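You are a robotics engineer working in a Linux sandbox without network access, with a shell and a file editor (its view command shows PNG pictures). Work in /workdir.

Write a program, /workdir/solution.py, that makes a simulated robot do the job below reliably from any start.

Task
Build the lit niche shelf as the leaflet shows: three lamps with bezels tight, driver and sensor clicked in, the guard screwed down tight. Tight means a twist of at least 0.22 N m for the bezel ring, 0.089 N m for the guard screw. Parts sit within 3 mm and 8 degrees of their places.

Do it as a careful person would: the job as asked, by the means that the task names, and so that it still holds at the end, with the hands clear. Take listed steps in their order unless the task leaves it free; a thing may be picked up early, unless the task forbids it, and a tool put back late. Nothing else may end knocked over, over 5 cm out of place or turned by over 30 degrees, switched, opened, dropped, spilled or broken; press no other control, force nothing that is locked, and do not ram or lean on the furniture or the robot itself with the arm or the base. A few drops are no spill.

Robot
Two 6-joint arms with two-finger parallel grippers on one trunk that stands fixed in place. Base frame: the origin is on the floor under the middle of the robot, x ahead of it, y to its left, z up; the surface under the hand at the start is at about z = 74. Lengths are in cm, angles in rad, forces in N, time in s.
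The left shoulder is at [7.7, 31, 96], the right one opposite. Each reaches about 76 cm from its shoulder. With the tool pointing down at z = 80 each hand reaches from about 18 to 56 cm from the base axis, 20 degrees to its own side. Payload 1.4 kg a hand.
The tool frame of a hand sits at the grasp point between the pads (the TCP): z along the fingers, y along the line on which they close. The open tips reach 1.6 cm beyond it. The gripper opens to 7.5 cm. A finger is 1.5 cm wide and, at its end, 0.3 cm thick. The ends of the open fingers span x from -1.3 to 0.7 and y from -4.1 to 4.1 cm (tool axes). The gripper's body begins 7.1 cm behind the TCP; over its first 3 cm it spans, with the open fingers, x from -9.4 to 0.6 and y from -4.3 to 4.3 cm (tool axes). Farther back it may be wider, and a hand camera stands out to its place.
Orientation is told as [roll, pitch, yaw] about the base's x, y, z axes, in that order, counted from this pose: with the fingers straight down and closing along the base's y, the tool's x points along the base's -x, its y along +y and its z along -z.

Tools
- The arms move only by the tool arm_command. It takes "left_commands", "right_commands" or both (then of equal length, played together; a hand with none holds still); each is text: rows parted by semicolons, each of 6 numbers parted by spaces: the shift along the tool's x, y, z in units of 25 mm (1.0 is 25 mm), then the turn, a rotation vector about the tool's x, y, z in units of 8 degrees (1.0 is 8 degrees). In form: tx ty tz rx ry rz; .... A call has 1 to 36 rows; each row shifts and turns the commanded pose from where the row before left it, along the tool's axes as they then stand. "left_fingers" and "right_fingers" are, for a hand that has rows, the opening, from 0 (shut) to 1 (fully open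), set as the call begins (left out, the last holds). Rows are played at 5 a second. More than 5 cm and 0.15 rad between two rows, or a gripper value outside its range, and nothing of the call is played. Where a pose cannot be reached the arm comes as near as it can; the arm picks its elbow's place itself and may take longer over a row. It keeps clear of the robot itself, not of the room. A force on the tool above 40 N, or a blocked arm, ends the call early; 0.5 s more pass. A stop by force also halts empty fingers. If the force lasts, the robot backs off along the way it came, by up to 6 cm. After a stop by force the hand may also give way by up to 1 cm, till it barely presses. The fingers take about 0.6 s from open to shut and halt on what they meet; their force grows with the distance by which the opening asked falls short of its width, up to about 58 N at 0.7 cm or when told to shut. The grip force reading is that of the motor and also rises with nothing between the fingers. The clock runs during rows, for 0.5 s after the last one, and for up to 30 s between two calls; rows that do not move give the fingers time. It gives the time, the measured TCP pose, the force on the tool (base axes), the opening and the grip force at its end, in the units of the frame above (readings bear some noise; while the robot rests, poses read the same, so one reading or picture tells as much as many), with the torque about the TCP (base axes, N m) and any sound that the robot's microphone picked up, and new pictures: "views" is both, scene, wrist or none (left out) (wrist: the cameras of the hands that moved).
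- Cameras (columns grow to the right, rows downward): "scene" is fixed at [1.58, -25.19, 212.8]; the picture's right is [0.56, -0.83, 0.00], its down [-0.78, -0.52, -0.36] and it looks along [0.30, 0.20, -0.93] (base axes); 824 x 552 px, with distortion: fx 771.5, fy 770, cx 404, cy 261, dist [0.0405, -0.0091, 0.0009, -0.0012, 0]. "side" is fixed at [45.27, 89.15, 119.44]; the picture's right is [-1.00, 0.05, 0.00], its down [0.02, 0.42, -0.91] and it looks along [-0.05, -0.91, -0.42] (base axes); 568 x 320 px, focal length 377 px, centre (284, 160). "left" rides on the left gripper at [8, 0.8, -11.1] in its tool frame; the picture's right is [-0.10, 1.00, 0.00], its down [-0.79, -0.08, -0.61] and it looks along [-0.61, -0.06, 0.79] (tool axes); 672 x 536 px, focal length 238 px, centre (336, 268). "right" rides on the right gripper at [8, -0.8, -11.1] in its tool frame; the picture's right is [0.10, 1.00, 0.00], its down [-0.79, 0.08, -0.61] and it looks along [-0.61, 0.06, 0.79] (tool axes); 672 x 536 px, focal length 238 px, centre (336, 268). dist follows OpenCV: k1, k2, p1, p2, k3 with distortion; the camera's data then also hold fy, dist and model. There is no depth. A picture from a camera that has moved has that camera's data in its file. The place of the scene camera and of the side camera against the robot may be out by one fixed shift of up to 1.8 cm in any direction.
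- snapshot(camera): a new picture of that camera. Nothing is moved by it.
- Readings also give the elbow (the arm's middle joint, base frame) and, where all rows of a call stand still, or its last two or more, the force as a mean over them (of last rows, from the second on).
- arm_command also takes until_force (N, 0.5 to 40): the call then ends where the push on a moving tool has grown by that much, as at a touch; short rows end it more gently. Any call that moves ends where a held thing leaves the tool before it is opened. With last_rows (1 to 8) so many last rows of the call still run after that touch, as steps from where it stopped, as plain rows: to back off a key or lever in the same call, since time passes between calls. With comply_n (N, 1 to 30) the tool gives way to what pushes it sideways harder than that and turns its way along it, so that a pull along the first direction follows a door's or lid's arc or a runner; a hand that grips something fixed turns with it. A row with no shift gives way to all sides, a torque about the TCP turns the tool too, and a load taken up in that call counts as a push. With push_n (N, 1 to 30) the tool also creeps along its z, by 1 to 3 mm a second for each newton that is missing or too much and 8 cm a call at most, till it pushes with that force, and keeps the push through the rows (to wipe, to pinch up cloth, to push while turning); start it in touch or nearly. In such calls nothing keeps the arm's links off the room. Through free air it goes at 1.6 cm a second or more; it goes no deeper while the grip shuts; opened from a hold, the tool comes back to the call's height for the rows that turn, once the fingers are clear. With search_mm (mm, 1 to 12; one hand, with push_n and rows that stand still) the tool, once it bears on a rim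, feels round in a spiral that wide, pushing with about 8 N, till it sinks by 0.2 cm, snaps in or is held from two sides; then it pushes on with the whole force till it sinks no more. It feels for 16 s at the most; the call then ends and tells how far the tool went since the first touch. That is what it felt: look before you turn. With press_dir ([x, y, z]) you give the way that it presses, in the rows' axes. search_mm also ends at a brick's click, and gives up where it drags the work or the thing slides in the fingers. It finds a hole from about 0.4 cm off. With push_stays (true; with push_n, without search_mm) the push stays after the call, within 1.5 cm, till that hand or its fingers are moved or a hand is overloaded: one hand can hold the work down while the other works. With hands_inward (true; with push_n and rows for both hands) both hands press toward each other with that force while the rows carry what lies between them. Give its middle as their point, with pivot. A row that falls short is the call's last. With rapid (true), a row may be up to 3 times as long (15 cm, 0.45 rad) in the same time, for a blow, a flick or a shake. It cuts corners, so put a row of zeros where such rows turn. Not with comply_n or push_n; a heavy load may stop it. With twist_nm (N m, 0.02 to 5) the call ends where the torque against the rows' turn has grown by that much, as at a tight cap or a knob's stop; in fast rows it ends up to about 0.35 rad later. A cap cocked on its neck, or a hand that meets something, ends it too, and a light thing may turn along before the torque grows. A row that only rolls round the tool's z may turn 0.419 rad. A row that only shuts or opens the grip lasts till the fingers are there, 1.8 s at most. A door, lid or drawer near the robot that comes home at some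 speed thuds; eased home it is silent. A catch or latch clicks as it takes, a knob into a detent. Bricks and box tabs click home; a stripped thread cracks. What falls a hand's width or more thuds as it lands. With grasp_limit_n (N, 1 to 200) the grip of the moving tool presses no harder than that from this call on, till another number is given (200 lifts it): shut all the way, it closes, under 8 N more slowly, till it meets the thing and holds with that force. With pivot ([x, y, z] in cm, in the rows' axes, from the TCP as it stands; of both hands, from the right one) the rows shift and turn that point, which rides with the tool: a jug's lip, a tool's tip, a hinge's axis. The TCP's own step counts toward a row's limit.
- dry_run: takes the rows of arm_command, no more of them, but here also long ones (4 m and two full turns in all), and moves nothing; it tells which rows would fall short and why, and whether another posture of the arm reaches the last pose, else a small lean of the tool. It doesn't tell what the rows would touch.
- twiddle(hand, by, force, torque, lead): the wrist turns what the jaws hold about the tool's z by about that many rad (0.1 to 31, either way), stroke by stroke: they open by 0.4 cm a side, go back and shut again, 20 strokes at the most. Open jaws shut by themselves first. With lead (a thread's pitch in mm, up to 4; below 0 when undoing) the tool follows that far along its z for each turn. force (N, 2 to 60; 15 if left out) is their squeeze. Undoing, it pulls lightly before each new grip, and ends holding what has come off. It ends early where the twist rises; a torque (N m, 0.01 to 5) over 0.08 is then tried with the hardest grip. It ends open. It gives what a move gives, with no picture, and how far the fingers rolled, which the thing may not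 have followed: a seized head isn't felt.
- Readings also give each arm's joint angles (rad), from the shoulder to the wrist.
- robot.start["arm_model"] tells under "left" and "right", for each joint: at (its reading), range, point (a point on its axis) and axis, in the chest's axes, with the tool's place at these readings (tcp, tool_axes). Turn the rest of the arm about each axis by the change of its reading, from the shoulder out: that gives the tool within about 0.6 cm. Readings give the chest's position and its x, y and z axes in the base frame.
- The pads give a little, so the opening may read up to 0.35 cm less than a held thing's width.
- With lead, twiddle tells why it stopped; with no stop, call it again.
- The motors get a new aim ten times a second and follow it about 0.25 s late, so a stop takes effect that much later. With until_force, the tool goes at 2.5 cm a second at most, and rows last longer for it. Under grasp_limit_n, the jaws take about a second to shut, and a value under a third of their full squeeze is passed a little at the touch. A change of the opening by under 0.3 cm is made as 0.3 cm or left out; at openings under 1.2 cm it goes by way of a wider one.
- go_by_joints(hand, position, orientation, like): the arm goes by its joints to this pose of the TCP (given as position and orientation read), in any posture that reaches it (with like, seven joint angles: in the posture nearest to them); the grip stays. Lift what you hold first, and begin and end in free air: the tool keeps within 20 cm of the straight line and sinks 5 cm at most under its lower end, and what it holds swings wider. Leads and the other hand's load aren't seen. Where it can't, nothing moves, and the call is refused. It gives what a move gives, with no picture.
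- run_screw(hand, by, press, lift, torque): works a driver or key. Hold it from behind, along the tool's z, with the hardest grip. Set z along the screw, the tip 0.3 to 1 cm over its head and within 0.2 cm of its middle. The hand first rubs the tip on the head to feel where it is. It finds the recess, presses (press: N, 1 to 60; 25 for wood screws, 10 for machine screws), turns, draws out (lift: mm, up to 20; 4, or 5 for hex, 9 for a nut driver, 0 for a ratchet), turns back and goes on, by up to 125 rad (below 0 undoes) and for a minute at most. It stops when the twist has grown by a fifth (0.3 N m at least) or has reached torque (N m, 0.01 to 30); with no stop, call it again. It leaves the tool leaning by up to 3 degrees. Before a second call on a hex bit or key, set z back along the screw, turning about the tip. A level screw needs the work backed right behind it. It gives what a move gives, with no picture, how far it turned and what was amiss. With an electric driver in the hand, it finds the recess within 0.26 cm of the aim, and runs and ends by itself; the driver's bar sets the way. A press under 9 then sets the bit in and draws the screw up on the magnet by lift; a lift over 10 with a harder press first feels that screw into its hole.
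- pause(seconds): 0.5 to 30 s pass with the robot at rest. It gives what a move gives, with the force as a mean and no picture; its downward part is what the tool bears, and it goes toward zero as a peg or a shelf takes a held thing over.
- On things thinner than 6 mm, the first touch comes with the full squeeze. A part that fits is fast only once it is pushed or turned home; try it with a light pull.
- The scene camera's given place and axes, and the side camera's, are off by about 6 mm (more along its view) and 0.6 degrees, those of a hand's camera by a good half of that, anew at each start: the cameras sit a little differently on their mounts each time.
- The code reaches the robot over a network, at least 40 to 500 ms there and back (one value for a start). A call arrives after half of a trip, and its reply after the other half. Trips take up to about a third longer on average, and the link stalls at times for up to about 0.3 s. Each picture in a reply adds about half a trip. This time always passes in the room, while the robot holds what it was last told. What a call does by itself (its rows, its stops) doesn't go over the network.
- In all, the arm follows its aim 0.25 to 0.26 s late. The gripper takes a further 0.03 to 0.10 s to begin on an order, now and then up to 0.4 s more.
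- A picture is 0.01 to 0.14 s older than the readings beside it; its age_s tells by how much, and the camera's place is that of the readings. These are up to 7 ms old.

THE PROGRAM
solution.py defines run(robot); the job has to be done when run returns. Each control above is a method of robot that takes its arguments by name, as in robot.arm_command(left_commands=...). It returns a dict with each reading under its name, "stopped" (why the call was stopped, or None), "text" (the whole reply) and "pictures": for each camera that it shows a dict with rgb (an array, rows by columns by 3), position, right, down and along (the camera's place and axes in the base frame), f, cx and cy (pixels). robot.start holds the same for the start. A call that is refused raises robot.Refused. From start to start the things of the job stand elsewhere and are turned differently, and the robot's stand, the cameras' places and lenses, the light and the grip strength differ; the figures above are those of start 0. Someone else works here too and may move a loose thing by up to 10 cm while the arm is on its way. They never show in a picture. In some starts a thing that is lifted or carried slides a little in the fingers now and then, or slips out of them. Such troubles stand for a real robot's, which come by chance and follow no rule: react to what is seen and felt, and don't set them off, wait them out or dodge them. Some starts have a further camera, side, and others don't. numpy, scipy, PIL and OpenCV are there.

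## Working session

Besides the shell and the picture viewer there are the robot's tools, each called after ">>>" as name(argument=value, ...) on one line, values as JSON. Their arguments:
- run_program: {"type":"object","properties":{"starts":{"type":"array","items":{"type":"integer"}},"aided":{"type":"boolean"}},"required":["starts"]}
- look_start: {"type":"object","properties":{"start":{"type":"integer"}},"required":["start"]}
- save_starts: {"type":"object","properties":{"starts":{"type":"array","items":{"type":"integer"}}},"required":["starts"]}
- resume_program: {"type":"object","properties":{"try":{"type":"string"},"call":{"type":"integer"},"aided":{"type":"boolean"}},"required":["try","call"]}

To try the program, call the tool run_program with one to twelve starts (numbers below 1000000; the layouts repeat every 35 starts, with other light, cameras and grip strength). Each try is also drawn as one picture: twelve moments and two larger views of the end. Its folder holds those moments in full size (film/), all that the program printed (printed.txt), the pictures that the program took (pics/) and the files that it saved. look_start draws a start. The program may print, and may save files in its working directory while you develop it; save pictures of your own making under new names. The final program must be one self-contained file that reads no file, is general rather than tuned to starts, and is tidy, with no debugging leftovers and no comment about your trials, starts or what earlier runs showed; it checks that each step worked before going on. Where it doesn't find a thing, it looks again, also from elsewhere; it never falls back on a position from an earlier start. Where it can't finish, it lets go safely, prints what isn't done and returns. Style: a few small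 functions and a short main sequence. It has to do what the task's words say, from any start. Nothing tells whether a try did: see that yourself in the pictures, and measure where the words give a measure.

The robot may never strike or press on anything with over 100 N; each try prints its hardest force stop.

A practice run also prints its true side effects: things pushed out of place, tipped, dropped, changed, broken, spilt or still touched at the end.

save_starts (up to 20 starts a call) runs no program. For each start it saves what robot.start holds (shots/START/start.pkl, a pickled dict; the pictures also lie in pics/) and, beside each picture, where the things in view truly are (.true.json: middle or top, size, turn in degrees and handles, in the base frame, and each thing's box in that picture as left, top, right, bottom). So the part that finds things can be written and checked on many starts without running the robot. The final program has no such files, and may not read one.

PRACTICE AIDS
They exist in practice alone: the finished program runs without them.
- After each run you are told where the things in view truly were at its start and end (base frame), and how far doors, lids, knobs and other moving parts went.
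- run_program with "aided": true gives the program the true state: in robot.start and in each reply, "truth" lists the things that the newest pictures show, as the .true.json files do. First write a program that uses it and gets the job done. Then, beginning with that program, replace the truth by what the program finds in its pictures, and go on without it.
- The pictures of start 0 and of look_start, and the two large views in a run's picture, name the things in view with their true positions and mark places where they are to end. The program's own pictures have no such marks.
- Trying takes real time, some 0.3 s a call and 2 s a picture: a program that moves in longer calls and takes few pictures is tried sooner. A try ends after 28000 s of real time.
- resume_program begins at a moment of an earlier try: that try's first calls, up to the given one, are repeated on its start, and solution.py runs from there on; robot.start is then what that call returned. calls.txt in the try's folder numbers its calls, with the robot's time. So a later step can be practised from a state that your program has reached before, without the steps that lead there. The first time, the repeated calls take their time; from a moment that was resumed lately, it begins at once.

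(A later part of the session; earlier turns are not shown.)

```bash
cd /workdir; cat src/a_geom.py src/b_vision.py
```

```text
from dataclasses import dataclass

import cv2
import numpy as np
from scipy.spatial.transform import Rotation

TABLE = 74.0
X, Y, Z = np.eye(3)
PI = np.pi


class Trouble(Exception):
    """A step did not work out."""


# ---------------------------------------------------------------- poses (4 x 4, cm and rad)

def move(x=0.0, y=0.0, z=0.0):
    T = np.eye(4)
    T[:3, 3] = x, y, z
    return T


def turn(vector):
    T = np.eye(4)
    T[:3, :3] = cv2.Rodrigues(np.array(vector, float))[0]
    return T


def inv(T):
    out = np.eye(4)
    out[:3, :3] = T[:3, :3].T
    out[:3, 3] = -T[:3, 3] @ T[:3, :3]
    return out


def step_of(T):
    """Shift and rotation vector of a pose."""
    return np.r_[T[:3, 3], Rotation.from_matrix(T[:3, :3]).as_rotvec()]


def pose_of(step):
    return move(*step[:3]) @ turn(step[3:])


def carry(T, points):
    return np.asarray(points) @ T[:3, :3].T + T[:3, 3]


def between(A, B, t):
    return A @ pose_of(t * step_of(inv(A) @ B))


def norm(v):
    return np.linalg.norm(v, axis=-1)


def yaw_of(T):
    return np.arctan2(T[1, 0], T[0, 0])


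def tilt_of(T):
    return np.arccos(np.clip(T[2, 2], -1, 1))


def wrap(angle):
    return (angle + PI) % (2 * PI) - PI


# ---------------------------------------------------------------- the arms' kinematics

DOWN = np.diag([-1.0, 1.0, -1.0, 1.0])
SIDES = {"left": 1, "right": -1}
LOW = np.array([-2.58, -1.536, 0.30, -1.536, 0.035, -2.059])
HIGH = np.array([2.58, 2.059, 3.054, 1.536, 3.107, 2.059])
UPPER_ARM, FOREARM, WRIST, HAND = 26.4, np.array([24.5, 0, 6.0]), 7.4, np.array([4.4, 0, 16.63])


def links(q, sign):
    """The frames of the six joints, then that of the tool."""
    out = [move(6, 30 * sign, 96) @ turn(-sign * q[0] * Z)]
    out.append(out[-1] @ move(2) @ turn(q[1] * Y))
    out.append(out[-1] @ move(z=UPPER_ARM) @ turn((q[2] - PI / 2) * Y))
    out.append(out[-1] @ move(*FOREARM) @ turn((q[3] - PI / 2) * Y))
    out.append(out[-1] @ move(z=-WRIST) @ turn(sign * (q[4] - PI / 2) * X))
    out.append(out[-1] @ turn(sign * q[5] * Z))
    return out + [out[-1] @ DOWN @ move(*HAND)]


def forward(q, sign):
    return links(q, sign)[-1]


def inverse(T, sign):
    """Joint angles for a pose or a stack of poses; the elbow's angle is negative where it is too far."""
    wrist = T[..., :3, 3] - T[..., :3, :3] @ HAND - [6, 30 * sign, 96]
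    swing = np.arctan2(wrist[..., 1], wrist[..., 0])
    R = T[..., :3, :3] * [-1, 1, -1]
    c, s = np.cos(swing)[..., None], np.sin(swing)[..., None]
    ahead, across = c * R[..., 0, :] + s * R[..., 1, :], c * R[..., 1, :] - s * R[..., 0, :]
    pitch = np.arctan2(ahead[..., 2], R[..., 2, 2])
    lean = -np.arcsin(np.clip(across[..., 2], -1, 1))
    roll = np.arctan2(across[..., 0], across[..., 1])
    x = norm(wrist[..., :2]) - 2 + WRIST * np.sin(pitch)
    z = wrist[..., 2] + WRIST * np.cos(pitch)
    a, b = UPPER_ARM, norm(FOREARM)
    cosine = (x * x + z * z - a * a - b * b) / (2 * a * b)
    bend = np.arccos(np.clip(cosine, -1, 1))
    shoulder = np.arctan2(x, z) - np.arctan2(b * np.sin(bend), a + b * np.cos(bend))
    elbow = np.where(cosine > 1, -cosine, bend + np.arctan2(FOREARM[2], FOREARM[0]))
    return np.stack([-sign * swing, shoulder, elbow, pitch - shoulder - elbow + PI, PI / 2 + sign * lean,
                     sign * roll], -1)


def jacobian(q, sign):
    """How the tool shifts (m) and turns for each joint, in the base's axes."""
    *joints, tool = links(q, sign)
    axes = [-sign * Z, Y, Y, Y, sign * X, sign * Z]
    axes = np.array([F[:3, :3] @ a for F, a in zip(joints, axes)])
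    return np.r_[np.cross(axes, [(tool - F)[:3, 3] / 100 for F in joints]).T, axes.T]


# ---------------------------------------------------------------- pictures and edge models

class View:
    """A picture with the pose of its camera and a mask of what the gripper leaves free."""

    def __init__(self, picture, pose=None):
        self.rgb = picture["rgb"]
        self.image = cv2.GaussianBlur(self.rgb.astype(np.float32), (0, 0), 0.6)
        self.free = np.ones(self.rgb.shape[:2], np.float32)
        self.focal = np.array([picture["f"], picture.get("fy", picture["f"])])
        self.centre = np.array([picture["cx"], picture["cy"]]) - 0.5
        self.dist = picture.get("dist")
        if pose is None:
            pose = move(*picture["position"])
            axes = np.array([picture["right"], picture["down"], picture["along"]]).T
            pose[:3, :3] = Rotation.from_matrix(axes).as_matrix()
        self.pose = pose

    @property
    def eye(self):
        return self.pose[:3, 3]

    def project(self, points):
        local = (points - self.eye) @ self.pose[:3, :3]
        u = local[..., :2] / np.maximum(local[..., 2:], 0.01)
        if self.dist is not None:
            k1, k2, p1, p2, k3 = self.dist
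            x, y = u[..., 0], u[..., 1]
            r = x * x + y * y
            g = 1 + r * (k1 + r * (k2 + r * k3))
            u = np.stack([x * g + 2 * p1 * x * y + p2 * (r + 2 * x * x),
                          y * g + p1 * (r + 2 * y * y) + 2 * p2 * x * y], -1)
        return u * self.focal + self.centre

    def hide(self, points, margin=2):
        """Mask the outline of these points."""
        hull = cv2.convexHull(np.clip(self.project(points), -3000, 3000).round().astype(np.int32))
        cv2.fillConvexPoly(self.free, hull, 0)
        cv2.polylines(self.free, [hull], True, 0, 2 * margin + 1)


def sample(image, pixels):
    """The image at these places; zero outside it."""
    flat = np.asarray(pixels, np.float32).reshape(-1, 2)
    padded = np.r_[flat, np.zeros((-len(flat) % 512, 2), np.float32)].reshape(-1, 512, 2)
    out = cv2.remap(image, padded, None, cv2.INTER_LINEAR).reshape((-1,) + image.shape[2:])
    return out[:len(flat)].reshape(pixels.shape[:-1] + image.shape[2:])


# An edge model has a row for each point: place, direction along the edge, direction across it,
# and the mix of red, green and blue that rises in that direction.
LIGHTER = np.array([0.6, 0.4, 0.0])
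BLUER = np.array([0.0, 0.0, 1.0])
PALER = np.array([-1.15, 0.75, 0.75])


def arc(centre, radius, rises, n=32, start=0.0, end=2 * PI):
    a = start + (np.arange(n) + 0.5) / n * (end - start)
    out = np.c_[np.cos(a), np.sin(a), 0 * a]
    return np.c_[centre + radius * out, np.cross(Z, out), out, np.tile(rises, (n, 1))]


def line(a, b, across, rises, step=0.5):
    a, b = np.array(a, float), np.array(b, float)
    n = max(1, round(norm(b - a) / step))
    t = (np.arange(n)[:, None] + 0.5) / n
    return np.c_[a + t * (b - a), np.tile(np.r_[(b - a) / norm(b - a), across, rises], (n, 1))]


def rectangle(centre, x, y, rises, step=0.5, corner=0.15):
    c = np.array(centre, float)
    sides = [line(c + s * x * X - (y - corner) * Y, c + s * x * X + (y - corner) * Y, s * X, rises, step) for s in (-1, 1)]
    sides += [line(c + s * y * Y - (x - corner) * X, c + s * y * Y + (x - corner) * X, s * Y, rises, step) for s in (-1, 1)]
    return np.vstack(sides)


def drum(eye, radius, top, bottom, rises, n=36):
    """The outline of a cylinder about z, seen from `eye`."""
    facing = np.arctan2(eye[1], eye[0])
    half = np.arccos(min(1, radius / (norm(eye[:2]) + 1e-9)))
    rows = []
    for z, seen in ((top, eye[2] > top), (bottom, eye[2] < bottom)):
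        a, b = (half, 2 * PI - half) if seen else (-half, half)
        rows.append(arc(z * Z, radius, rises, round(n * (b - a) / 2 / PI), facing + a, facing + b))
    if half > 0.5:
        for a in (facing - half, facing + half):
            out = np.array([np.cos(a), np.sin(a), 0])
            rows.append(line(radius * out + top * Z, radius * out + bottom * Z, out, rises, 2 * PI * radius / n))
    return np.vstack(rows)


def block(eye, x, y, bottom, rises):
    """The outline of a box whose top is at z = 0, seen from `eye`."""
    rows = rectangle([0, 0, 0], x, y, rises)
    rows[((eye - rows[:, :3]) * rows[:, 6:9]).sum(1) > 0, 2] = bottom
    return rows


def unhidden(rows, eye, radius, top, centre=(0, 0)):
    """The edge points that a cylinder about z, from their level up to `top`, leaves in sight."""
    t = np.linspace(0.05, 1, 8)[:, None, None] * (top - rows[:, 2:3]) / (eye[2] - rows[:, 2:3])
    return rows[(norm((rows[:, :3] + t * (eye - rows[:, :3]))[..., :2] - centre) > radius).all(0)]


def draw_edges(view, edges, poses):
    """Pixel, direction along and direction across for each edge point, at one pose or a stack of poses."""
    R = np.swapaxes(poses[..., :3, :3], -1, -2)
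    points = edges[:, :3] @ R + poses[..., None, :3, 3]
    u = view.project(points)
    along = view.project(points + 0.01 * edges[:, 3:6] @ R) - u
    along /= norm(along)[..., None] + 1e-12
    across = along[..., ::-1] * [1, -1]
    outward = view.project(points + 0.01 * edges[:, 6:9] @ R) - u
    return u, along, across * np.sign((across * outward).sum(-1, keepdims=True))


def find_edges(view, edges, T, reach):
    """For each edge point the best matching edge within reach: its pixel, its normal and a weight."""
    u, along, across = draw_edges(view, edges, T)
    s = np.arange(-reach - 1, reach + 1.01, 0.5)
    strip = u[:, None] + s[:, None] * across[:, None]
    colours = sum(sample(view.image, strip + k * along[:, None]) for k in (-1, 0, 1)) / 3
    level = (colours * edges[:, None, 9:]).sum(-1)
    rise = level[:, 2:] - level[:, :-2]
    before, at, after, s = rise[:, :-2], rise[:, 1:-1], rise[:, 2:], s[2:-2]
    peaks = at * (at >= before) * (at >= after) * (sample(view.free, strip[:, 2:-2]) > 0.9)
    best = np.arange(len(u)), np.argmax(peaks * np.exp(-0.5 * (s / reach) ** 2), 1)
    offset = s[best[1]] + 0.25 * (before - after)[best] / np.minimum((before - 2 * at + after)[best], -1e-6)
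    seen = (sample(view.free, u) > 0.9) & (sample(view.free, u + 3 * across) + sample(view.free, u - 3 * across) > 0.9)
    weight = np.minimum(peaks[best] / 15, 1) * (peaks[best] > 2.5) * seen
    return u + np.where(weight > 0, offset, 0)[:, None] * across, across, weight, seen


class Fit:
    """The pose at which a model's edges follow those of the pictures, and how well they do.

    `model` gives the edges for a place of the eye in its own frame. The pose is held to `guess` within
    `spread` (shifts and turns along `axes`, else along the guess's own axes).
    """

    def __init__(self, views, model, guess, spread, reaches=(5, 3, 2, 2), start=None, axes=None):
        T, swell = (guess if start is None else start), 0.0
        prior = np.diag(np.r_[1 / np.array(spread, float) ** 2, 1 / 0.15 ** 2])
        if axes is not None:
            turned = np.eye(7)
            turned[:6, :6] = np.kron(np.eye(2), axes[:3, :3].T @ guess[:3, :3])
            prior = turned.T @ prior @ turned
        for reach in reaches:
            self.edges = [model(carry(inv(T), view.eye)) for view in views]
            matches = [find_edges(view, edges, T, reach) for view, edges in zip(views, self.edges)]
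            weight, seen = (np.concatenate([match[k] for match in matches]) for k in (2, 3))
            for k in range(3):
                rows = np.vstack([self.misses(*each, T) for each in zip(views, self.edges, matches)])
                J, miss = rows[:, :7], rows[:, 7] - swell * rows[:, 6]
                w = weight / (1 + (miss / max(0.45, reach / (1.5 + 1.5 * k))) ** 2) ** 2 / 0.5 ** 2
                sure = J.T @ (J * w[:, None])
                back = np.r_[step_of(inv(T) @ guess), -swell]
                change = np.linalg.solve(sure + prior, J.T @ (w * miss) + prior @ back)
                T, swell = T @ pose_of(change[:6]), swell + change[6]
        self.pose, self.sure = T, sure[:6, :6]
        self.agrees = (weight > 0) & (abs(miss) < 0.8)
        self.count = int(self.agrees.sum())
        self.share = self.count / max(seen.sum(), 1)
        self.score = (weight * np.exp(-(miss / 0.8) ** 2)).sum()

    @staticmethod
    def misses(view, edges, match, T):
        """For each edge point: how its miss depends on the pose and on the glare of light areas, then the miss."""
        found, across = match[:2]
        points = carry(T, edges[:, :3])
        u = view.project(points)
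        slope = np.stack([((view.project(points + 1e-3 * a) - u) * across).sum(1) * 1e3 for a in T[:3, :3].T], 1)
        return np.c_[slope, np.cross(edges[:, :3], slope), np.sign(edges[:, 9:].sum(1)), ((found - u) * across).sum(1)]


def edge_scores(view, edges, poses, blur=1.5):
    """How well the picture's edges follow the model at each of these poses."""
    u, _, across = draw_edges(view, edges, poses)
    image = cv2.GaussianBlur(view.image, (0, 0), blur)
    ahead, behind = u + blur * across, u - blur * across
    rise = ((sample(image, ahead) - sample(image, behind)) * edges[:, 9:]).sum(-1)
    free = np.minimum(sample(view.free, ahead), sample(view.free, behind)) > 0.9
    return (np.tanh(rise / 20) * free).sum(-1)


def shifted(T, xs, ys, zs=(0.0,)):
    """The pose, shifted over a grid in the base's axes."""
    grid = np.stack(np.meshgrid(xs, ys, zs), -1).reshape(-1, 3)
    poses = np.tile(T, (len(grid), 1, 1))
    poses[:, :3, 3] += grid
    return poses


def span(reach, step):
    n = round(reach / step)
    return np.arange(-n, n + 1) * step
```

```bash
cd /workdir; cat src/c_models.py src/d_arm.py
```

```text
# ---------------------------------------------------------------- shapes of the gripper and the shelf

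CAMERA = {"left": pose_of([8.04, 0.785, -11.13, -0.496, -0.548, 1.601]),
          "right": pose_of([8.04, -0.785, -11.13, -0.533, -0.484, 1.415])}
FINGER_INSIDE = np.array([[0.45, 0.02, 1.55], [-0.55, 0.02, 1.51], [-0.87, 0.02, 1.27], [-1.11, 0.02, 0.92],
                          [-1.61, 0.03, 0.33], [-2.13, 0.04, -0.24], [-2.9, 0.09, -1.08], [-3.66, 0.15, -1.89],
                          [-4.43, 0.2, -2.74]])
FINGER_OUTSIDE = np.array([[0.52, 0.3, 1.34], [0.52, 0.43, 0.69], [0.53, 0.55, 0.0], [0.55, 0.69, -0.81],
                           [0.55, 0.83, -1.39], [0.58, 1.04, -1.93], [0.59, 1.43, -2.86], [0.58, 1.93, -4.04],
                           [0.55, 2.24, -4.71], [0.47, 2.5, -5.41]])
FINGER_ROOT = np.array([[0.5, 2.6, -7.0], [0.5, 0.3, -7.0], [-7.0, 0.3, -5.5]])


def on_finger(points, width, sign):
    return (np.asarray(points) + width / 2 * Y) * [1, sign, 1]


def finger_edges(width):
    rows = []
    for sign in (-1, 1):
        for outline, across in ((FINGER_INSIDE, -Y), (FINGER_OUTSIDE, Y)):
            p = on_finger(outline, width, sign)
            rows += [line(a, b, sign * across, LIGHTER, 0.2) for a, b in zip(p, p[1:])]
        rows.append(line(*on_finger([[0.51, 0.05, 1.55], [0.51, 0.25, 1.55]], width, sign), X + Z, LIGHTER, 0.07))
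    return np.vstack(rows)


LAMPS = [np.array([x, -4.2, 0]) for x in (-9.6, 0, 9.6)]
KEY = np.array([0, 3.7, 0])
POCKET = np.array([-3.2, 4.8, 0])
SCREW_HOLES = [POCKET + 7.3 * s * X for s in (-1, 1)]
SENSOR_HOLE = np.array([10.8, 4.8, 0])
SHELF_TOP = TABLE + 2.8


def shelf_edges():
    rows = [arc(c, 2.635, LIGHTER) for c in LAMPS] + [arc(c + KEY, 0.315, LIGHTER, 8) for c in LAMPS]
    rows += [arc(c, 0.21, LIGHTER, 8) for c in SCREW_HOLES] + [arc(SENSOR_HOLE, 0.81, LIGHTER, 16)]
    rows += [rectangle(POCKET, 5.535, 1.84, LIGHTER), rectangle([0, 0, 0], 15, 8.5, BLUER - 0.7 * X, 1.0, 0.5)]
    for s in (-1, 1):
        h = 0.155 * s
        rows += [line([a, 1.5 + h, 0], [b, 1.5 + h, 0], s * Y, -BLUER) for a, b in ((-9.2, -0.5), (0.5, 9.1))]
        rows += [line([x + h, a, 0], [x + h, b, 0], s * X, -BLUER, 0.3) for x, a, b in
                 ((-9.6, 0.1, 1.2), (0, 0.1, 1.2), (0, 1.8, 2.8), (9.6, 0.1, 1.2), (10.8, 1.8, 3.7))]
    return np.vstack(rows)


SHELF_EDGES = shelf_edges()




# ---------------------------------------------------------------- shapes of the parts; each has its top at z = 0

def housing_edges(eye):
    tab = [line([0.6 * s, 3.0, -1], [0.6 * s, 4.1, -1], s * X, -PALER, 0.14) for s in (-1, 1)]
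    tab.append(line([-0.45, 4.2, -1], [0.45, 4.2, -1], Y, -PALER, 0.14))
    flange = arc([0, 0, -1], 2.9, -PALER, 48, PI / 2 + 0.25, 2.5 * PI - 0.25)
    return np.vstack([arc([0, 0, 0], 2.13, LIGHTER, 44), unhidden(np.vstack([flange] + tab), eye, 2.6, 0)])


def module_edges(eye):
    marks = [rectangle([1.405 * s, 0, 0.01], 0.3, 0.11, LIGHTER, 0.12, 0.05) for s in (-1, 1)]
    return np.vstack([arc([0, 0, 0], 2.08, -PALER, 44), arc([0, 0, 0.03], 0.87, BLUER, 24)] + marks)


def diffuser_edges(eye):
    return arc([0, 0, 0], 2.41, -PALER, 64)


def bezel_edges(eye):
    facing = np.arctan2(eye[1], eye[0])
    return np.vstack([drum(eye, 2.85, 0, -2.3, LIGHTER, 60), arc([0, 0, 0], 2.05, -LIGHTER, 16, facing - 1, facing + 1)])


def sensor_edges(eye):
    return np.vstack([arc([0, 0, 0], 1.09, -PALER, 28), arc([0, 0, 0.03], 0.37, -PALER, 16)])


def driver_edges(eye):
    return np.vstack([rectangle([0, 0, 0], 5.5, 1.8, -PALER), rectangle([3.7, 0, 0], 0.8, 0.4, BLUER, 0.15, 0.08)])


def guard_edges(eye):
    rows = [block(eye, 5.85, 2.15, -1.3, -PALER)]
    rows[0] = rows[0][abs(rows[0][:, 1]) > 1.1]
    for s in (-1, 1):
        rows += [line([x + 0.12 * s, -1.1, 0], [x + 0.12 * s, 1.1, 0], s * X, LIGHTER, 0.7) for x in span(4, 0.8)]
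        rows += [line([x - 0.05, 1.3 * s, 0], [x + 0.05, 1.3 * s, 0], s * Y, LIGHTER) for x in span(4, 0.8)]
        tab = [line([6.1 * s, y, -1.15], [8.1 * s, y, -1.15], y / 0.95 * Y, -PALER, 0.3) for y in (-0.95, 0.95)]
        tab.append(line([8.2 * s, -0.8, -1.15], [8.2 * s, 0.8, -1.15], s * X, -PALER, 0.25))
        rows.append(unhidden(np.vstack(tab), eye, 2.15, 0, (3.9 * s, 0)))
    return np.vstack(rows)


# Colours as lightness and blueness over the table's wood, then how far each may be off.
BLACK, METAL, GREY = (-1.0, 0.33, 0.45, 0.17), (0.0, 0.31, 0.45, 0.12), (-0.25, 0.37, 0.25, 0.12)
WHITE, CREAM, YELLOW = (0.36, 0.3, 0.22, 0.12), (0.36, 0.15, 0.16, 0.07), (0.2, -0.85, 0.3, 0.6)
SENSOR_TOP = (0.3, 0.4, 0.35, 0.3)
TABLE_WOOD, SHADED, ORANGE = (-0.05, 0.0, 0.22, 0.12), (-0.4, 0.02, 0.6, 0.17), (-0.15, -0.22, 0.4, 0.14)


@dataclass(eq=False)
class Kind:
    """A kind of part. Seen from above it is a rectangle of half sides `half`, grown by `radius`."""
    name: str
    radius: float
    height: float
    looks: list           # colour, and the distances from the rectangle between which it shows
    edges: object = None
    half: tuple = (0, 0)


SHELF = Kind("shelf", 0.5, 2.8, [(ORANGE, 0, 0.3)], half=(14.5, 8))
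HOUSING = Kind("lamp housing", 2.9, 2.6, [(BLACK, 0, 1.4), (METAL, 2.2, 2.6)], housing_edges)
MODULE = Kind("light module", 2.1, 2.4, [(YELLOW, 0, 0.6), (WHITE, 1.2, 1.8)], module_edges)
DIFFUSER = Kind("diffuser", 2.45, 1.2, [(CREAM, 0, 2.2)], diffuser_edges)
BEZEL = Kind("bezel ring", 2.85, 2.3, [(BLACK, 2.1, 2.7), (SHADED, 0, 1.0), (SHADED, 3.6, 4.0)], bezel_edges)
SENSOR = Kind("touch sensor", 1.1, 2.2, [(SENSOR_TOP, 0, 0.9), (SHADED, 1.6, 2.1), (SHADED, 1.6, 2.1)], sensor_edges)
DRIVER = Kind("plug-in driver", 0.3, 3.2, [(WHITE, 0, 0.2)], driver_edges, (5.2, 1.5))
GUARD = Kind("driver guard", 0.3, 1.3, [(GREY, 0, 0.2)], guard_edges, (5.55, 1.85))
# ---------------------------------------------------------------- one arm

OPEN = 7.5
STIFFNESS = np.array([80.0, 80.0, 80.0, 10.0, 10.0, 10.0])
FRICTION_LAG = np.array([2.0, 6.0, 7.0, 5.0, 3.5, 3.0]) / 1000
BACKLASH = np.array([1.7, 0, 0, 0, 0, 0.5]) / 1000
SHAKE = np.repeat([2.2, -1.9, 1.6, -1.35, 1.15, -1, 0.85, 0], 2)


class Arm:
    """An arm with soft joints. `q` are the joints as read, `aim` as commanded, `pose` is where the tool truly is."""

    def __init__(self, robot, side):
        self.robot, self.side, self.sign = robot, side, SIDES[side]
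        self.offset, self.mount = np.zeros(6), CAMERA[side]
        self.lag = np.outer([-1, 1], FRICTION_LAG)
        self.q, self.play, self.heard = None, np.zeros(6), []
        self.read(robot.start)
        self.aim = self.q

    def read(self, reply):
        tool = move(*reply[self.side + "_position"])
        tool[:3, :3] = Rotation.from_euler("xyz", reply[self.side + "_orientation"]).as_matrix()
        q = inverse(tool @ DOWN, self.sign)
        if self.q is not None:
            self.play = np.clip(self.play + self.q - q, -BACKLASH, BACKLASH)
        self.q, self.reply = q, reply
        self.width = reply[self.side + "_width"]
        self.force = np.array(reply[self.side + "_contact_force"])

    def slack(self, q):
        """What the true joint angles have over the readings: zero errors and sag."""
        s, e, w, r = np.moveaxis(q[..., 1:5], -1, 0)
        reach = UPPER_ARM * np.sin(s) - FOREARM[0] * np.sin(-s - e) - FOREARM[2] * np.cos(s + e)
        return self.offset + np.stack([0 * s, 0.00026 * (reach - 33), 0 * s, 0.011 * np.sin(s + e + w),
                                       0.0107 * np.cos(r), 0 * s], -1)

    @property
    def joints(self):
        return self.q + self.slack(self.q) + self.play

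    @property
    def pose(self):
        return forward(self.joints, self.sign)

    def room(self, poses):
        """The angle that is left to the nearest joint limit; negative where a pose is out of reach."""
        true = inverse(poses, self.sign)
        q = true - self.slack(true)
        return np.minimum(np.minimum(q, true + [9, 9, 0, 9, 9, 9]) - LOW, HIGH - q).min(-1)

    def send(self, aims, width=None, rest=0, speed=4.0, **options):
        """Command these joint angles one after the other, `speed` cm a row at most."""
        rows = []
        for aim in aims:
            n = int(abs(aim - self.aim).max() / 0.25) + 1
            while True:
                poses = [forward(q, self.sign) for q in np.linspace(self.aim, aim, n + 1)]
                steps = np.array([step_of(inv(a) @ b) for a, b in zip(poses, poses[1:])])
                excess = max(norm(steps[:, :3]).max() / speed, norm(steps[:, 3:]).max() / 0.14)
                if excess <= 1:
                    break
                n = int(n * excess) + 1
            rows += list(steps / np.repeat([2.5, np.radians(8)], 3))
            self.aim = aim
        rows += [np.zeros(6)] * rest
        if width is not None:
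            options[self.side + "_fingers"] = float(np.clip(width / OPEN, 0, 1))
        for first in range(0, len(rows), 36):
            options[self.side + "_commands"] = ";".join(" ".join(f"{v:.5f}" for v in row) for row in rows[first:first + 36])
            self.read(self.robot.arm_command(**options))
            trace("send", self)
            if self.reply["stopped"] or "out of reach" in self.reply["text"]:
                self.aim = self.q
                raise Trouble(f"the {self.side} arm was stopped")

    def follow(self, path, **options):
        """Go through these true joint angles, leading each moving joint by its friction."""
        aims, aim, at, before = [], self.aim, self.joints, self.q
        way = np.zeros(6)
        for goal in path:
            moves = abs(goal - at) > 0.0008
            way = np.where(moves, np.sign(goal - at), way)
            led = goal - self.slack(goal) + way * BACKLASH + np.where(way > 0, self.lag[1], self.lag[0])
            aim, at = np.where(moves, led, aim), np.where(moves, goal, at)
            aims.append(aim)
        self.send(aims, **options)
        return way * (way * (self.q - before) > -0.0004)

    def learn_friction(self, way):
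        lag = np.clip(self.aim - self.q, self.lag[0] - 0.004, self.lag[1] + 0.004)
        for row, sign in enumerate((-1, 1)):
            self.lag[row] += 0.7 * (way == sign) * (lag - self.lag[row])

    def straight(self, goal, step=2.0, **options):
        """Move the tool along a straight line."""
        here = self.pose
        whole = step_of(inv(here) @ goal)
        n = int(max(norm(whole[:3]) / step, norm(whole[3:]) / 0.1)) + 1
        poses = np.array([between(here, goal, t) for t in np.arange(1, n + 1) / n])
        if self.room(poses).min() < min(0, self.room(here)):
            raise Trouble(f"the {self.side} arm cannot reach there")
        return self.follow(inverse(poses, self.sign), **options)

    def settle(self, goal, within=0.06, tries=4):
        """In free air, shake the joints' friction out till the tool is as near to its place as asked."""
        true = inverse(goal, self.sign)
        if norm((self.pose - goal)[:3, 3]) > 0.5:
            self.straight(goal)
        for _ in range(tries):
            wanted = true - self.slack(true)
            side = np.sign(true - self.joints) * BACKLASH
            self.send(wanted + side + self.lag.mean(0) + SHAKE[:, None] * FRICTION_LAG * (BACKLASH < 0.001)
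                      + np.sign(side) * FRICTION_LAG * (BACKLASH > 0.001))
            self.lag += 0.5 * np.clip(true - self.joints, -0.006, 0.006)
            miss = (self.pose - goal)[:3, 3]
            trace("settle", miss)
            if norm(miss * [1, 1, 0.4]) < within:
                break

    def press(self, force, torque=(0, 0, 0), at=None, **options):
        """Bend the joints' springs so that the tool pushes with this force (N) and torque (N m)."""
        true = self.joints if at is None else inverse(at, self.sign)
        bend = jacobian(true, self.sign).T @ np.r_[force, torque] / STIFFNESS
        self.send([true - self.slack(true) + self.lag.mean(0) + bend], **options)

    def grip(self, width, rest=2, **options):
        self.send([], width=width, rest=rest, **options)

    def jump(self, goal):
        """Go by the joints; this also makes the commanded pose known."""
        angles = Rotation.from_matrix((goal @ DOWN)[:3, :3]).as_euler("xyz")
        self.read(self.robot.go_by_joints(hand=self.side, position=goal[:3, 3].tolist(), orientation=angles.tolist()))
        self.aim = inverse(goal, self.sign)

    def look(self):
        view = View(self.robot.snapshot(camera=self.side)["pictures"][self.side], self.pose @ self.mount)
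        for sign in (-1, 1):
            for part in (np.r_[FINGER_INSIDE[:6], FINGER_OUTSIDE[:5]],
                         np.r_[FINGER_INSIDE[4:], FINGER_OUTSIDE[4:], FINGER_ROOT]):
                view.hide(carry(self.pose, on_finger(part, self.width, sign)))
        view.hide(carry(self.pose, [[x, y, -6.2] for x in (0.3, -40) for y in (-7, 7)] + [[6, y, -14] for y in (-7, 7)]))
        return view

    def outline(self):
        """Sets of points whose hulls cover the arm."""
        frames, cube = links(self.joints, self.sign), shifted(move(), *[(-4.5, 4.5)] * 3)[:, :3, 3]
        limbs = [np.r_[frames[a][:3, 3] + cube, frames[b][:3, 3] + cube] for a, b in ((0, 2), (2, 3), (3, 5))]
        return limbs + [carry(self.pose, [[x, y, z] for x, z in ((1, 2), (-10, -6), (11, -10), (0, -18)) for y in (-5.5, 5.5)])]

    def calibrate_camera(self, picture):
        """Find how the camera sits on the hand, from the outline of the fingers."""
        view, edges = View(picture, CAMERA[self.side]), finger_edges(self.width)
        poses = shifted(move(), span(0.9, 0.1), span(0.9, 0.1), span(0.6, 0.3))
        start = poses[np.argmax(edge_scores(view, edges[::2], poses))]
        fit = Fit([view], lambda eye: edges, move(), [0.3] * 3 + [0.005] * 3, (5, 3, 2, 2, 2), start)
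        if fit.share > 0.75:
            self.mount = inv(fit.pose) @ CAMERA[self.side]
        return fit.share > 0.75


class Rig:
    """Both arms and the shelf. A Kalman filter over the joints' zero errors and the shelf's place ties them together."""

    def __init__(self, robot):
        self.robot = robot
        self.left, self.right = self.arms = [Arm(robot, side) for side in SIDES]
        self.state = np.zeros(15)
        self.doubt = np.diag(np.radians([0.7, 0.7, 0.8, 2, 2, 3] * 2 + [0, 0, 0]) ** 2)

    @property
    def shelf(self):
        return move(*self.state[12:14], SHELF_TOP) @ turn(self.state[14] * Z)

    def put_shelf(self, T, shift, angle):
        self.state[12:] = *T[:2, 3], yaw_of(T)
        self.doubt[12:], self.doubt[:, 12:] = 0, 0
        self.doubt[12:, 12:] = np.diag([shift, shift, angle]) ** 2

    def set_state(self, state):
        self.state = state
        self.left.offset, self.right.offset = state[:6], state[6:12]

    def learn(self, arm, seen):
        """Take in that this arm's camera sees the shelf at the pose `seen`."""
        relative, before = inv(arm.pose) @ seen, self.state
        noise = np.diag([0.08, 0.08, 0.08, 0.004, 0.004, 0.002]) ** 2

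        def miss(state):
            self.set_state(state)
            return step_of(relative @ inv(self.shelf) @ arm.pose)

        state = before
        for _ in range(2):
            r = miss(state)
            H = np.array([(r - miss(state + 1e-5 * e)) / 1e-5 for e in np.eye(15)]).T
            gain = self.doubt @ H.T @ np.linalg.inv(H @ self.doubt @ H.T + noise)
            state = before + gain @ (r + H @ (state - before))
        self.doubt = self.doubt - gain @ H @ self.doubt
        trace("learn", arm.side, miss(before), miss(state))
        self.set_state(state)

    def find_shelf(self, view, reach, angle, edges=SHELF_EDGES):
        """The shelf as this picture shows it, searched within this many cm and rad of where it was."""
        step = max(0.12, reach / 14)
        poses = np.concatenate([shifted(self.shelf @ turn(a * Z), span(reach, step), span(reach, step))
                                for a in span(angle, 0.03)])
        scores = edge_scores(view, edges[::3], poses, 1.5 + reach / 3)
        spread = [reach] * 3 + [0.005 + angle / 2] * 3
        fits = [Fit([view], lambda eye: edges, self.shelf, spread, (8, 6, 4, 3, 2, 2) if reach > 1 else (4, 3, 2), poses[k])
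                for k in np.argsort(-scores)[:1 + 5 * (reach > 1)]]
        return max(fits, key=lambda fit: fit.score)


def hand_at(point, yaw, tilt=0.0):
    """The tool at this point, fingers down, turned by `yaw` and then tilted so that its camera sinks."""
    return move(*point) @ turn(yaw * Z) @ turn(-tilt * Y) @ DOWN
```

```bash
cd /workdir; cat src/e_scene.py; cat t17.py; cat dev.py debug.py build.py b.sh o.sh
```

```text
# ---------------------------------------------------------------- the table as the scene camera shows it

CELL = 0.25
GRID = np.stack(np.meshgrid(np.arange(8, 86, CELL), np.arange(-68, 68, CELL), indexing="ij"), -1)
TRAY, TRAY_TOP = (12.85, 14.65), TABLE + 0.9


def level(z, points=GRID):
    return np.concatenate([points, np.full(points.shape[:-1] + (1,), z)], -1)


def cells(points):
    """Column and row of the grid for these points."""
    return (points[..., 1::-1] - GRID[0, 0, ::-1]) / CELL


def gap(T, half, points=GRID):
    """How far these points lie, seen from above, outside a rectangle round the pose."""
    c, s = np.cos(yaw_of(T)), np.sin(yaw_of(T))
    return norm(np.maximum(abs((points[..., :2] - T[:2, 3]) @ [[c, -s], [s, c]]) - half, 0))


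def tone(rgb, wood):
    """Lightness, blueness and greenness over those of the table's wood."""
    r, g, b = np.moveaxis(np.log((rgb + 8) / (wood + 8)), -1, 0)
    return np.stack([g, b - r, g - (r + b) / 2], -1).astype(np.float32)


def likeness(tones, colour):
    return np.exp(-(((tones[..., :2] - colour[:2]) / colour[2:]) ** 2).sum(-1)).astype(np.float32)


def peaks(scores, apart, least, most):
    """Row and column of the highest places that lie this many cells apart, best first."""
    scores, found = scores.copy(), []
    while len(found) < most and scores.max() > least:
        found.append(np.unravel_index(np.argmax(scores), scores.shape))
        cv2.circle(scores, (int(found[-1][1]), int(found[-1][0])), int(apart), 0, -1)
    return found


def on_level(view, point, z):
    """Where the line of sight through this point meets a height."""
    return view.eye + (point - view.eye) * (z - view.eye[2]) / (point[2] - view.eye[2])


class Scene:
    """One picture of the scene camera, laid flat over the table."""
    LEVEL = 76.6

    def __init__(self, picture, arms, shift=np.zeros(3)):
        self.view = view = View(picture)
        view.pose[:3, 3] += shift
        for arm in arms:
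            for points in arm.outline():
                view.hide(points)
        pixels = view.project(level(self.LEVEL))
        rgb, self.free = sample(view.image, pixels), sample(view.free, pixels) > 0.9
        warm = self.free & (gap(move(52), (17, 55)) == 0) & (abs(rgb[..., 2] / (rgb[..., 0] + 1) - 0.68) < 0.14)
        self.wood = np.median(rgb[warm & (rgb[..., 1] > np.percentile(rgb[warm, 1], 25))], 0)
        self.tones = tone(rgb, self.wood)

    def spots(self, kind, most):
        """Poses where the colours are those of this kind of thing, with their scores, best first."""
        size = max(kind.half) + kind.radius + 2
        local = np.stack(np.meshgrid(span(size, CELL), span(size, CELL), indexing="ij"), -1)
        yaws = np.arange(0, PI, 0.08) if any(kind.half) else [0.0]
        maps = [(likeness(self.tones, colour) * self.free, inner, outer) for colour, inner, outer in kind.looks]
        scores = np.ones((len(yaws),) + self.free.shape, np.float32)
        for score, yaw in zip(scores, yaws):
            distance = gap(turn(yaw * Z), kind.half, local)
            for like, inner, outer in maps:
                zone = ((distance >= inner) & (distance <= outer)).astype(np.float32)
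                seen = cv2.filter2D(self.free.astype(np.float32), -1, zone / zone.sum())
                score *= np.maximum(cv2.filter2D(like, -1, zone / zone.sum()), 0) / np.maximum(seen, 0.7)
        best = scores.max(0) ** (1 / len(maps))
        return [(best[at], move(*GRID[at], self.LEVEL) @ turn(yaws[np.argmax(scores[:, at[0], at[1]])] * Z))
                for at in peaks(best, (1.5 * kind.radius + 1.2 * max(kind.half)) / CELL, 0.15, most)]

    def search(self, edges, poses, blur, spread):
        """The best fit of a flat model near the best of these poses."""
        scores = np.concatenate([edge_scores(self.view, edges, some, blur) for some in np.array_split(poses, 20)])
        best = poses[np.argmax(scores)]
        return Fit([self.view], lambda eye: edges, best, [spread, spread, 0.01, 1e-4, 1e-4, 0.03], (3, 2, 2))

    def shelf(self):
        for _, T in self.spots(SHELF, 1):
            T[2, 3] = SHELF_TOP
            poses = [shifted(T @ turn((a + b) * Z), span(1.5, 0.3), span(1.5, 0.3)) for a in (0, PI) for b in span(0.08, 0.04)]
            fit = self.search(SHELF_EDGES[::2], np.concatenate(poses), 1.5, 1.0)
            trace("scene shelf", fit.share)
            if fit.share > 0.4:
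                return fit.pose
        raise Trouble("the shelf is not in sight")

    def table_edge(self):
        """A pose on the table's near edge, with x pointing over the table."""
        poses = np.concatenate([shifted(move(25, 0, TABLE) @ turn(a * Z), span(14, 0.4), [0]) for a in span(0.12, 0.015)])
        strips = [np.c_[np.full(56, x), span(55, 2)[:56], np.zeros(56)] for x in (-2, -0.6, 0.6, 2)]
        pixels = self.view.project(np.einsum("pij,snj->spni", poses[:, :3, :3], strips) + poses[:, None, :3, 3])
        wooden = likeness(tone(sample(self.view.image, pixels), self.wood), TABLE_WOOD)
        rise = (wooden[2:].mean(0) - wooden[:2].mean(0)) * (sample(self.view.free, pixels).min(0) > 0.9)
        return poses[np.argmax(rise.sum(1))]

    def trays(self, edge):
        """The two trays, found by the step or the thin shadow along their edges."""
        lightness = tone(sample(self.view.image, self.view.project(level(TRAY_TOP))), self.wood)[..., 0]
        places = {sign: gap(edge @ move(TRAY[1] + 7, 32 * sign), (4, 14)) == 0 for sign in (-1, 1)}
        found = {}
        for yaw in span(0.14, 0.0175):
            spin = cv2.getRotationMatrix2D(cells(np.array([45.0, 0])).tolist(), np.degrees(yaw), 1)
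            turned, score = cv2.warpAffine(lightness, spin, lightness.shape[::-1]), 0
            n, m = round(TRAY[1] / CELL), round(TRAY[0] / CELL)
            for axis, along, off in ((0, (2 * m, 1), n), (1, (1, 2 * n), m)):
                for way in (-1, 1):
                    inside, outside = np.roll(turned, 2 * way, axis), np.roll(turned, -2 * way, axis)
                    line_like = np.clip(np.minimum(inside, outside) - turned, -0.02, 0.06)
                    step_like = np.clip(outside - inside, -0.02, 0.1)
                    score = score + np.roll(cv2.blur(line_like + 0.3 * step_like, along), -way * off, axis)
            score = cv2.warpAffine(score, cv2.invertAffineTransform(spin), score.shape[::-1])
            for sign, place in places.items():
                at = np.unravel_index(np.argmax(score + place), score.shape)
                pose = move(*GRID[at], TRAY_TOP) @ turn(-yaw * Z)
                found[sign] = max(found.get(sign, (-1, None)), (score[at], pose), key=lambda each: each[0])
        trace("trays", [s for s, _ in found.values()])
        return [pose for _, pose in found.values()]
from dev import *
import time,collections
R=collections.defaultdict(lambda:([],[],[]));ims=[]
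for s in range(37):
    rob=Fake(s);rig=Rig(rob);sc=Scene(rob.start['pictures']['scene'],rig.arms);ts=things(s);t0=time.time();LOG.clear()
    sh=[t for t in ts if t['name']=='niche shelf'][0]
    try: S=sc.shelf();off=S[:2,3]-sh['centre'][:2];e=np.degrees(wrap(yaw_of(S)-np.radians(sh['yaw'])))
    except Trouble: off=None;e=999
    E=sc.table_edge();tr=sc.trays(E);t1=time.time()
    if off is None: print(s,'no shelf');continue
    for K in (HOUSING,MODULE,DIFFUSER,BEZEL,SENSOR,DRIVER,GUARD):
        sp=sc.spots(K,6);true=[np.array(t['centre'][:2])+off for t in ts if t['name']==K.name]
        for p in true:
            if sample(sc.free.astype(np.float32),cells(p+arc([0,0,0],K.radius+max(K.half),LIGHTER)[:,:2])).min()<.9: continue
            m=[a for a,T in sp if norm(T[:2,3]-p)<2];R[K.name][0].append((round(float(m[0]),2) if m else 0,s))
        R[K.name][1].extend((round(float(a),2),s,*T[:2,3].round().tolist()) for a,T in sp if min(norm(T[:2,3]-p) for p in true)>2 and carry(inv(E),T[:3,3])[0]>0)
    print(s,round(e,1),round(LOG[0][1],2),'trays',[np.r_[carry(inv(E),T[:3,3])[:2],np.degrees(yaw_of(T))].round().astype(int).tolist() for T in tr],'edge',np.r_[E[0,3],np.degrees(yaw_of(E))].round(1),end=' | ' if s%2 else '\n')
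for k,(a,b,_) in R.items(): print(k,len(a),'low',sorted(a)[:5],'median',np.median([x[0] for x in a]),'\n   false',sorted(b)[::-1][:5])
# offline helpers: exec the sources
import glob,pickle,sys,json
for _f in sorted(glob.glob('/workdir/src/[a-x]_*.py')): exec(compile(open(_f).read(),_f,'exec'))
from mont import mont
from truth import things,start
np.set_printoptions(precision=3,suppress=True,linewidth=190)
def overlay(view,E,T,agrees=None,s=3,pad=12,size=None):
    u=view.project(carry(T,E[:,:3]));H,W=view.rgb.shape[:2]
    x0,y0=np.clip(u.min(0)-pad,0,[W-20,H-20]).astype(int);x1,y1=np.clip(u.max(0)+pad,[x0+20,y0+20],[W,H]).astype(int)
    if size: s=size/max(x1-x0,y1-y0)
    im=cv2.resize(view.rgb[y0:y1,x0:x1,::-1],None,fx=s,fy=s,interpolation=cv2.INTER_CUBIC)
    for i,v in enumerate(u):
        c=(0,255,0) if agrees is None or agrees[i] else (0,0,255)
        if abs(v).max()<3000: cv2.circle(im,tuple(np.round(((v-[x0,y0]+.5)*s-.5)*16).astype(int)),14,c,-1,cv2.LINE_AA,4)
    return im
def label(im,t):
    im=np.ascontiguousarray(im);cv2.putText(im,t,(2,12),0,.42,(0,0,0),3);cv2.putText(im,t,(2,12),0,.42,(0,255,255),1);return im

LOG=[]
def trace(*a): LOG.append(a)
class Fake:
    def __init__(self,s): self.start=start(s)


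# ---- development only
import os, pickle, time, traceback
np.set_printoptions(precision=2, suppress=True, linewidth=200)
_out = open('out.txt', 'w'); _n = [0]; _calls = [0]; QUIET = set(); REPLAY = None
def say(*a): print(f'{_calls[0]:4d}', *a, file=_out, flush=True)
def keep(name, obj):
    _n[0] += 1
    pickle.dump(obj, open(f'k{_n[0]:03d}_{name}.pkl', 'wb'))
def trace(what, *a):
    if what == 'send':
        r = a[0].reply
        extra = [l for l in r['text'].split('\n') if not l.startswith(('left_', 'right_', 'chest', 'time_s')) and 'joints allow' not in l]
        if extra: say('   !', r['time_s'], a[0].side, extra)
    elif what in QUIET: pass
    else: say('  ', what, *a)
class Tape:
    def __init__(self, robot):
        self.robot, self.file, self.old = robot, open('tape.pkl', 'wb'), []
        self.Refused = getattr(robot, 'Refused', Exception)
        if REPLAY:
            f = open(REPLAY[0] + '/tape.pkl', 'rb')
            try:
                while len(self.old) <= REPLAY[1]: self.old.append(pickle.load(f))
            except EOFError: pass
        self.start = self.serve('start', {})
    def serve(self, name, args):
        if self.old:
            was, old_args, reply = self.old.pop(0)
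            assert was == name, (was, name, _calls[0])
            pickle.dump((was, old_args, reply), self.file); self.file.flush()
            for cam, p in reply.get('pictures', {}).items():
                p['rgb'] = cv2.imdecode(p['rgb'], 1)
            return reply
        reply = self.robot.start if name == 'start' else getattr(self.robot, name)(**args)
        light = dict(reply, pictures={c: dict(p, rgb=cv2.imencode('.png', p['rgb'], [cv2.IMWRITE_PNG_COMPRESSION, 1])[1]) for c, p in reply.get('pictures', {}).items()})
        pickle.dump((name, args, light), self.file); self.file.flush()
        return reply
    def __getattr__(self, name):
        def call(**args):
            reply = self.serve(name, args); _calls[0] += 1
            return reply
        return call
# build.py MAIN [run_folder call]: development build, optionally replaying a tape up to a call
import glob,sys
src=''.join(open(f).read() for f in sorted(glob.glob('/workdir/src/[a-x]_*.py')))
tail="""

_run = run
def run(robot):
    try: _run(Tape(robot))
    except Exception:
        say(traceback.format_exc()); print('EXC')
"""
if len(sys.argv)>2: tail+=f"REPLAY = ({glob.glob('/workdir/runs/'+sys.argv[2]+'*')[0]!r}, {int(sys.argv[3])})\n"
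open('/workdir/solution.py','w').write(src+open('/workdir/debug.py').read()+'\n\n'+open(sys.argv[1]).read()+tail)
compile(open('/workdir/solution.py').read(),'s','exec')
#!/bin/bash
# build an experiment: b.sh x1.py [run call]
cd /workdir && cat xcommon.py "$1" > /tmp/m.py && python3 build.py /tmp/m.py $2 $3
#!/bin/bash
# o.sh [from call] [run prefix]: print newest out.txt
d=$(ls -d /workdir/runs/${2:-}* | tail -1); echo $d; awk -v n=${1:-45} '($1+0>=n)||!($1~/^[0-9]+$/)' $d/out.txt | cut -c1-260
```

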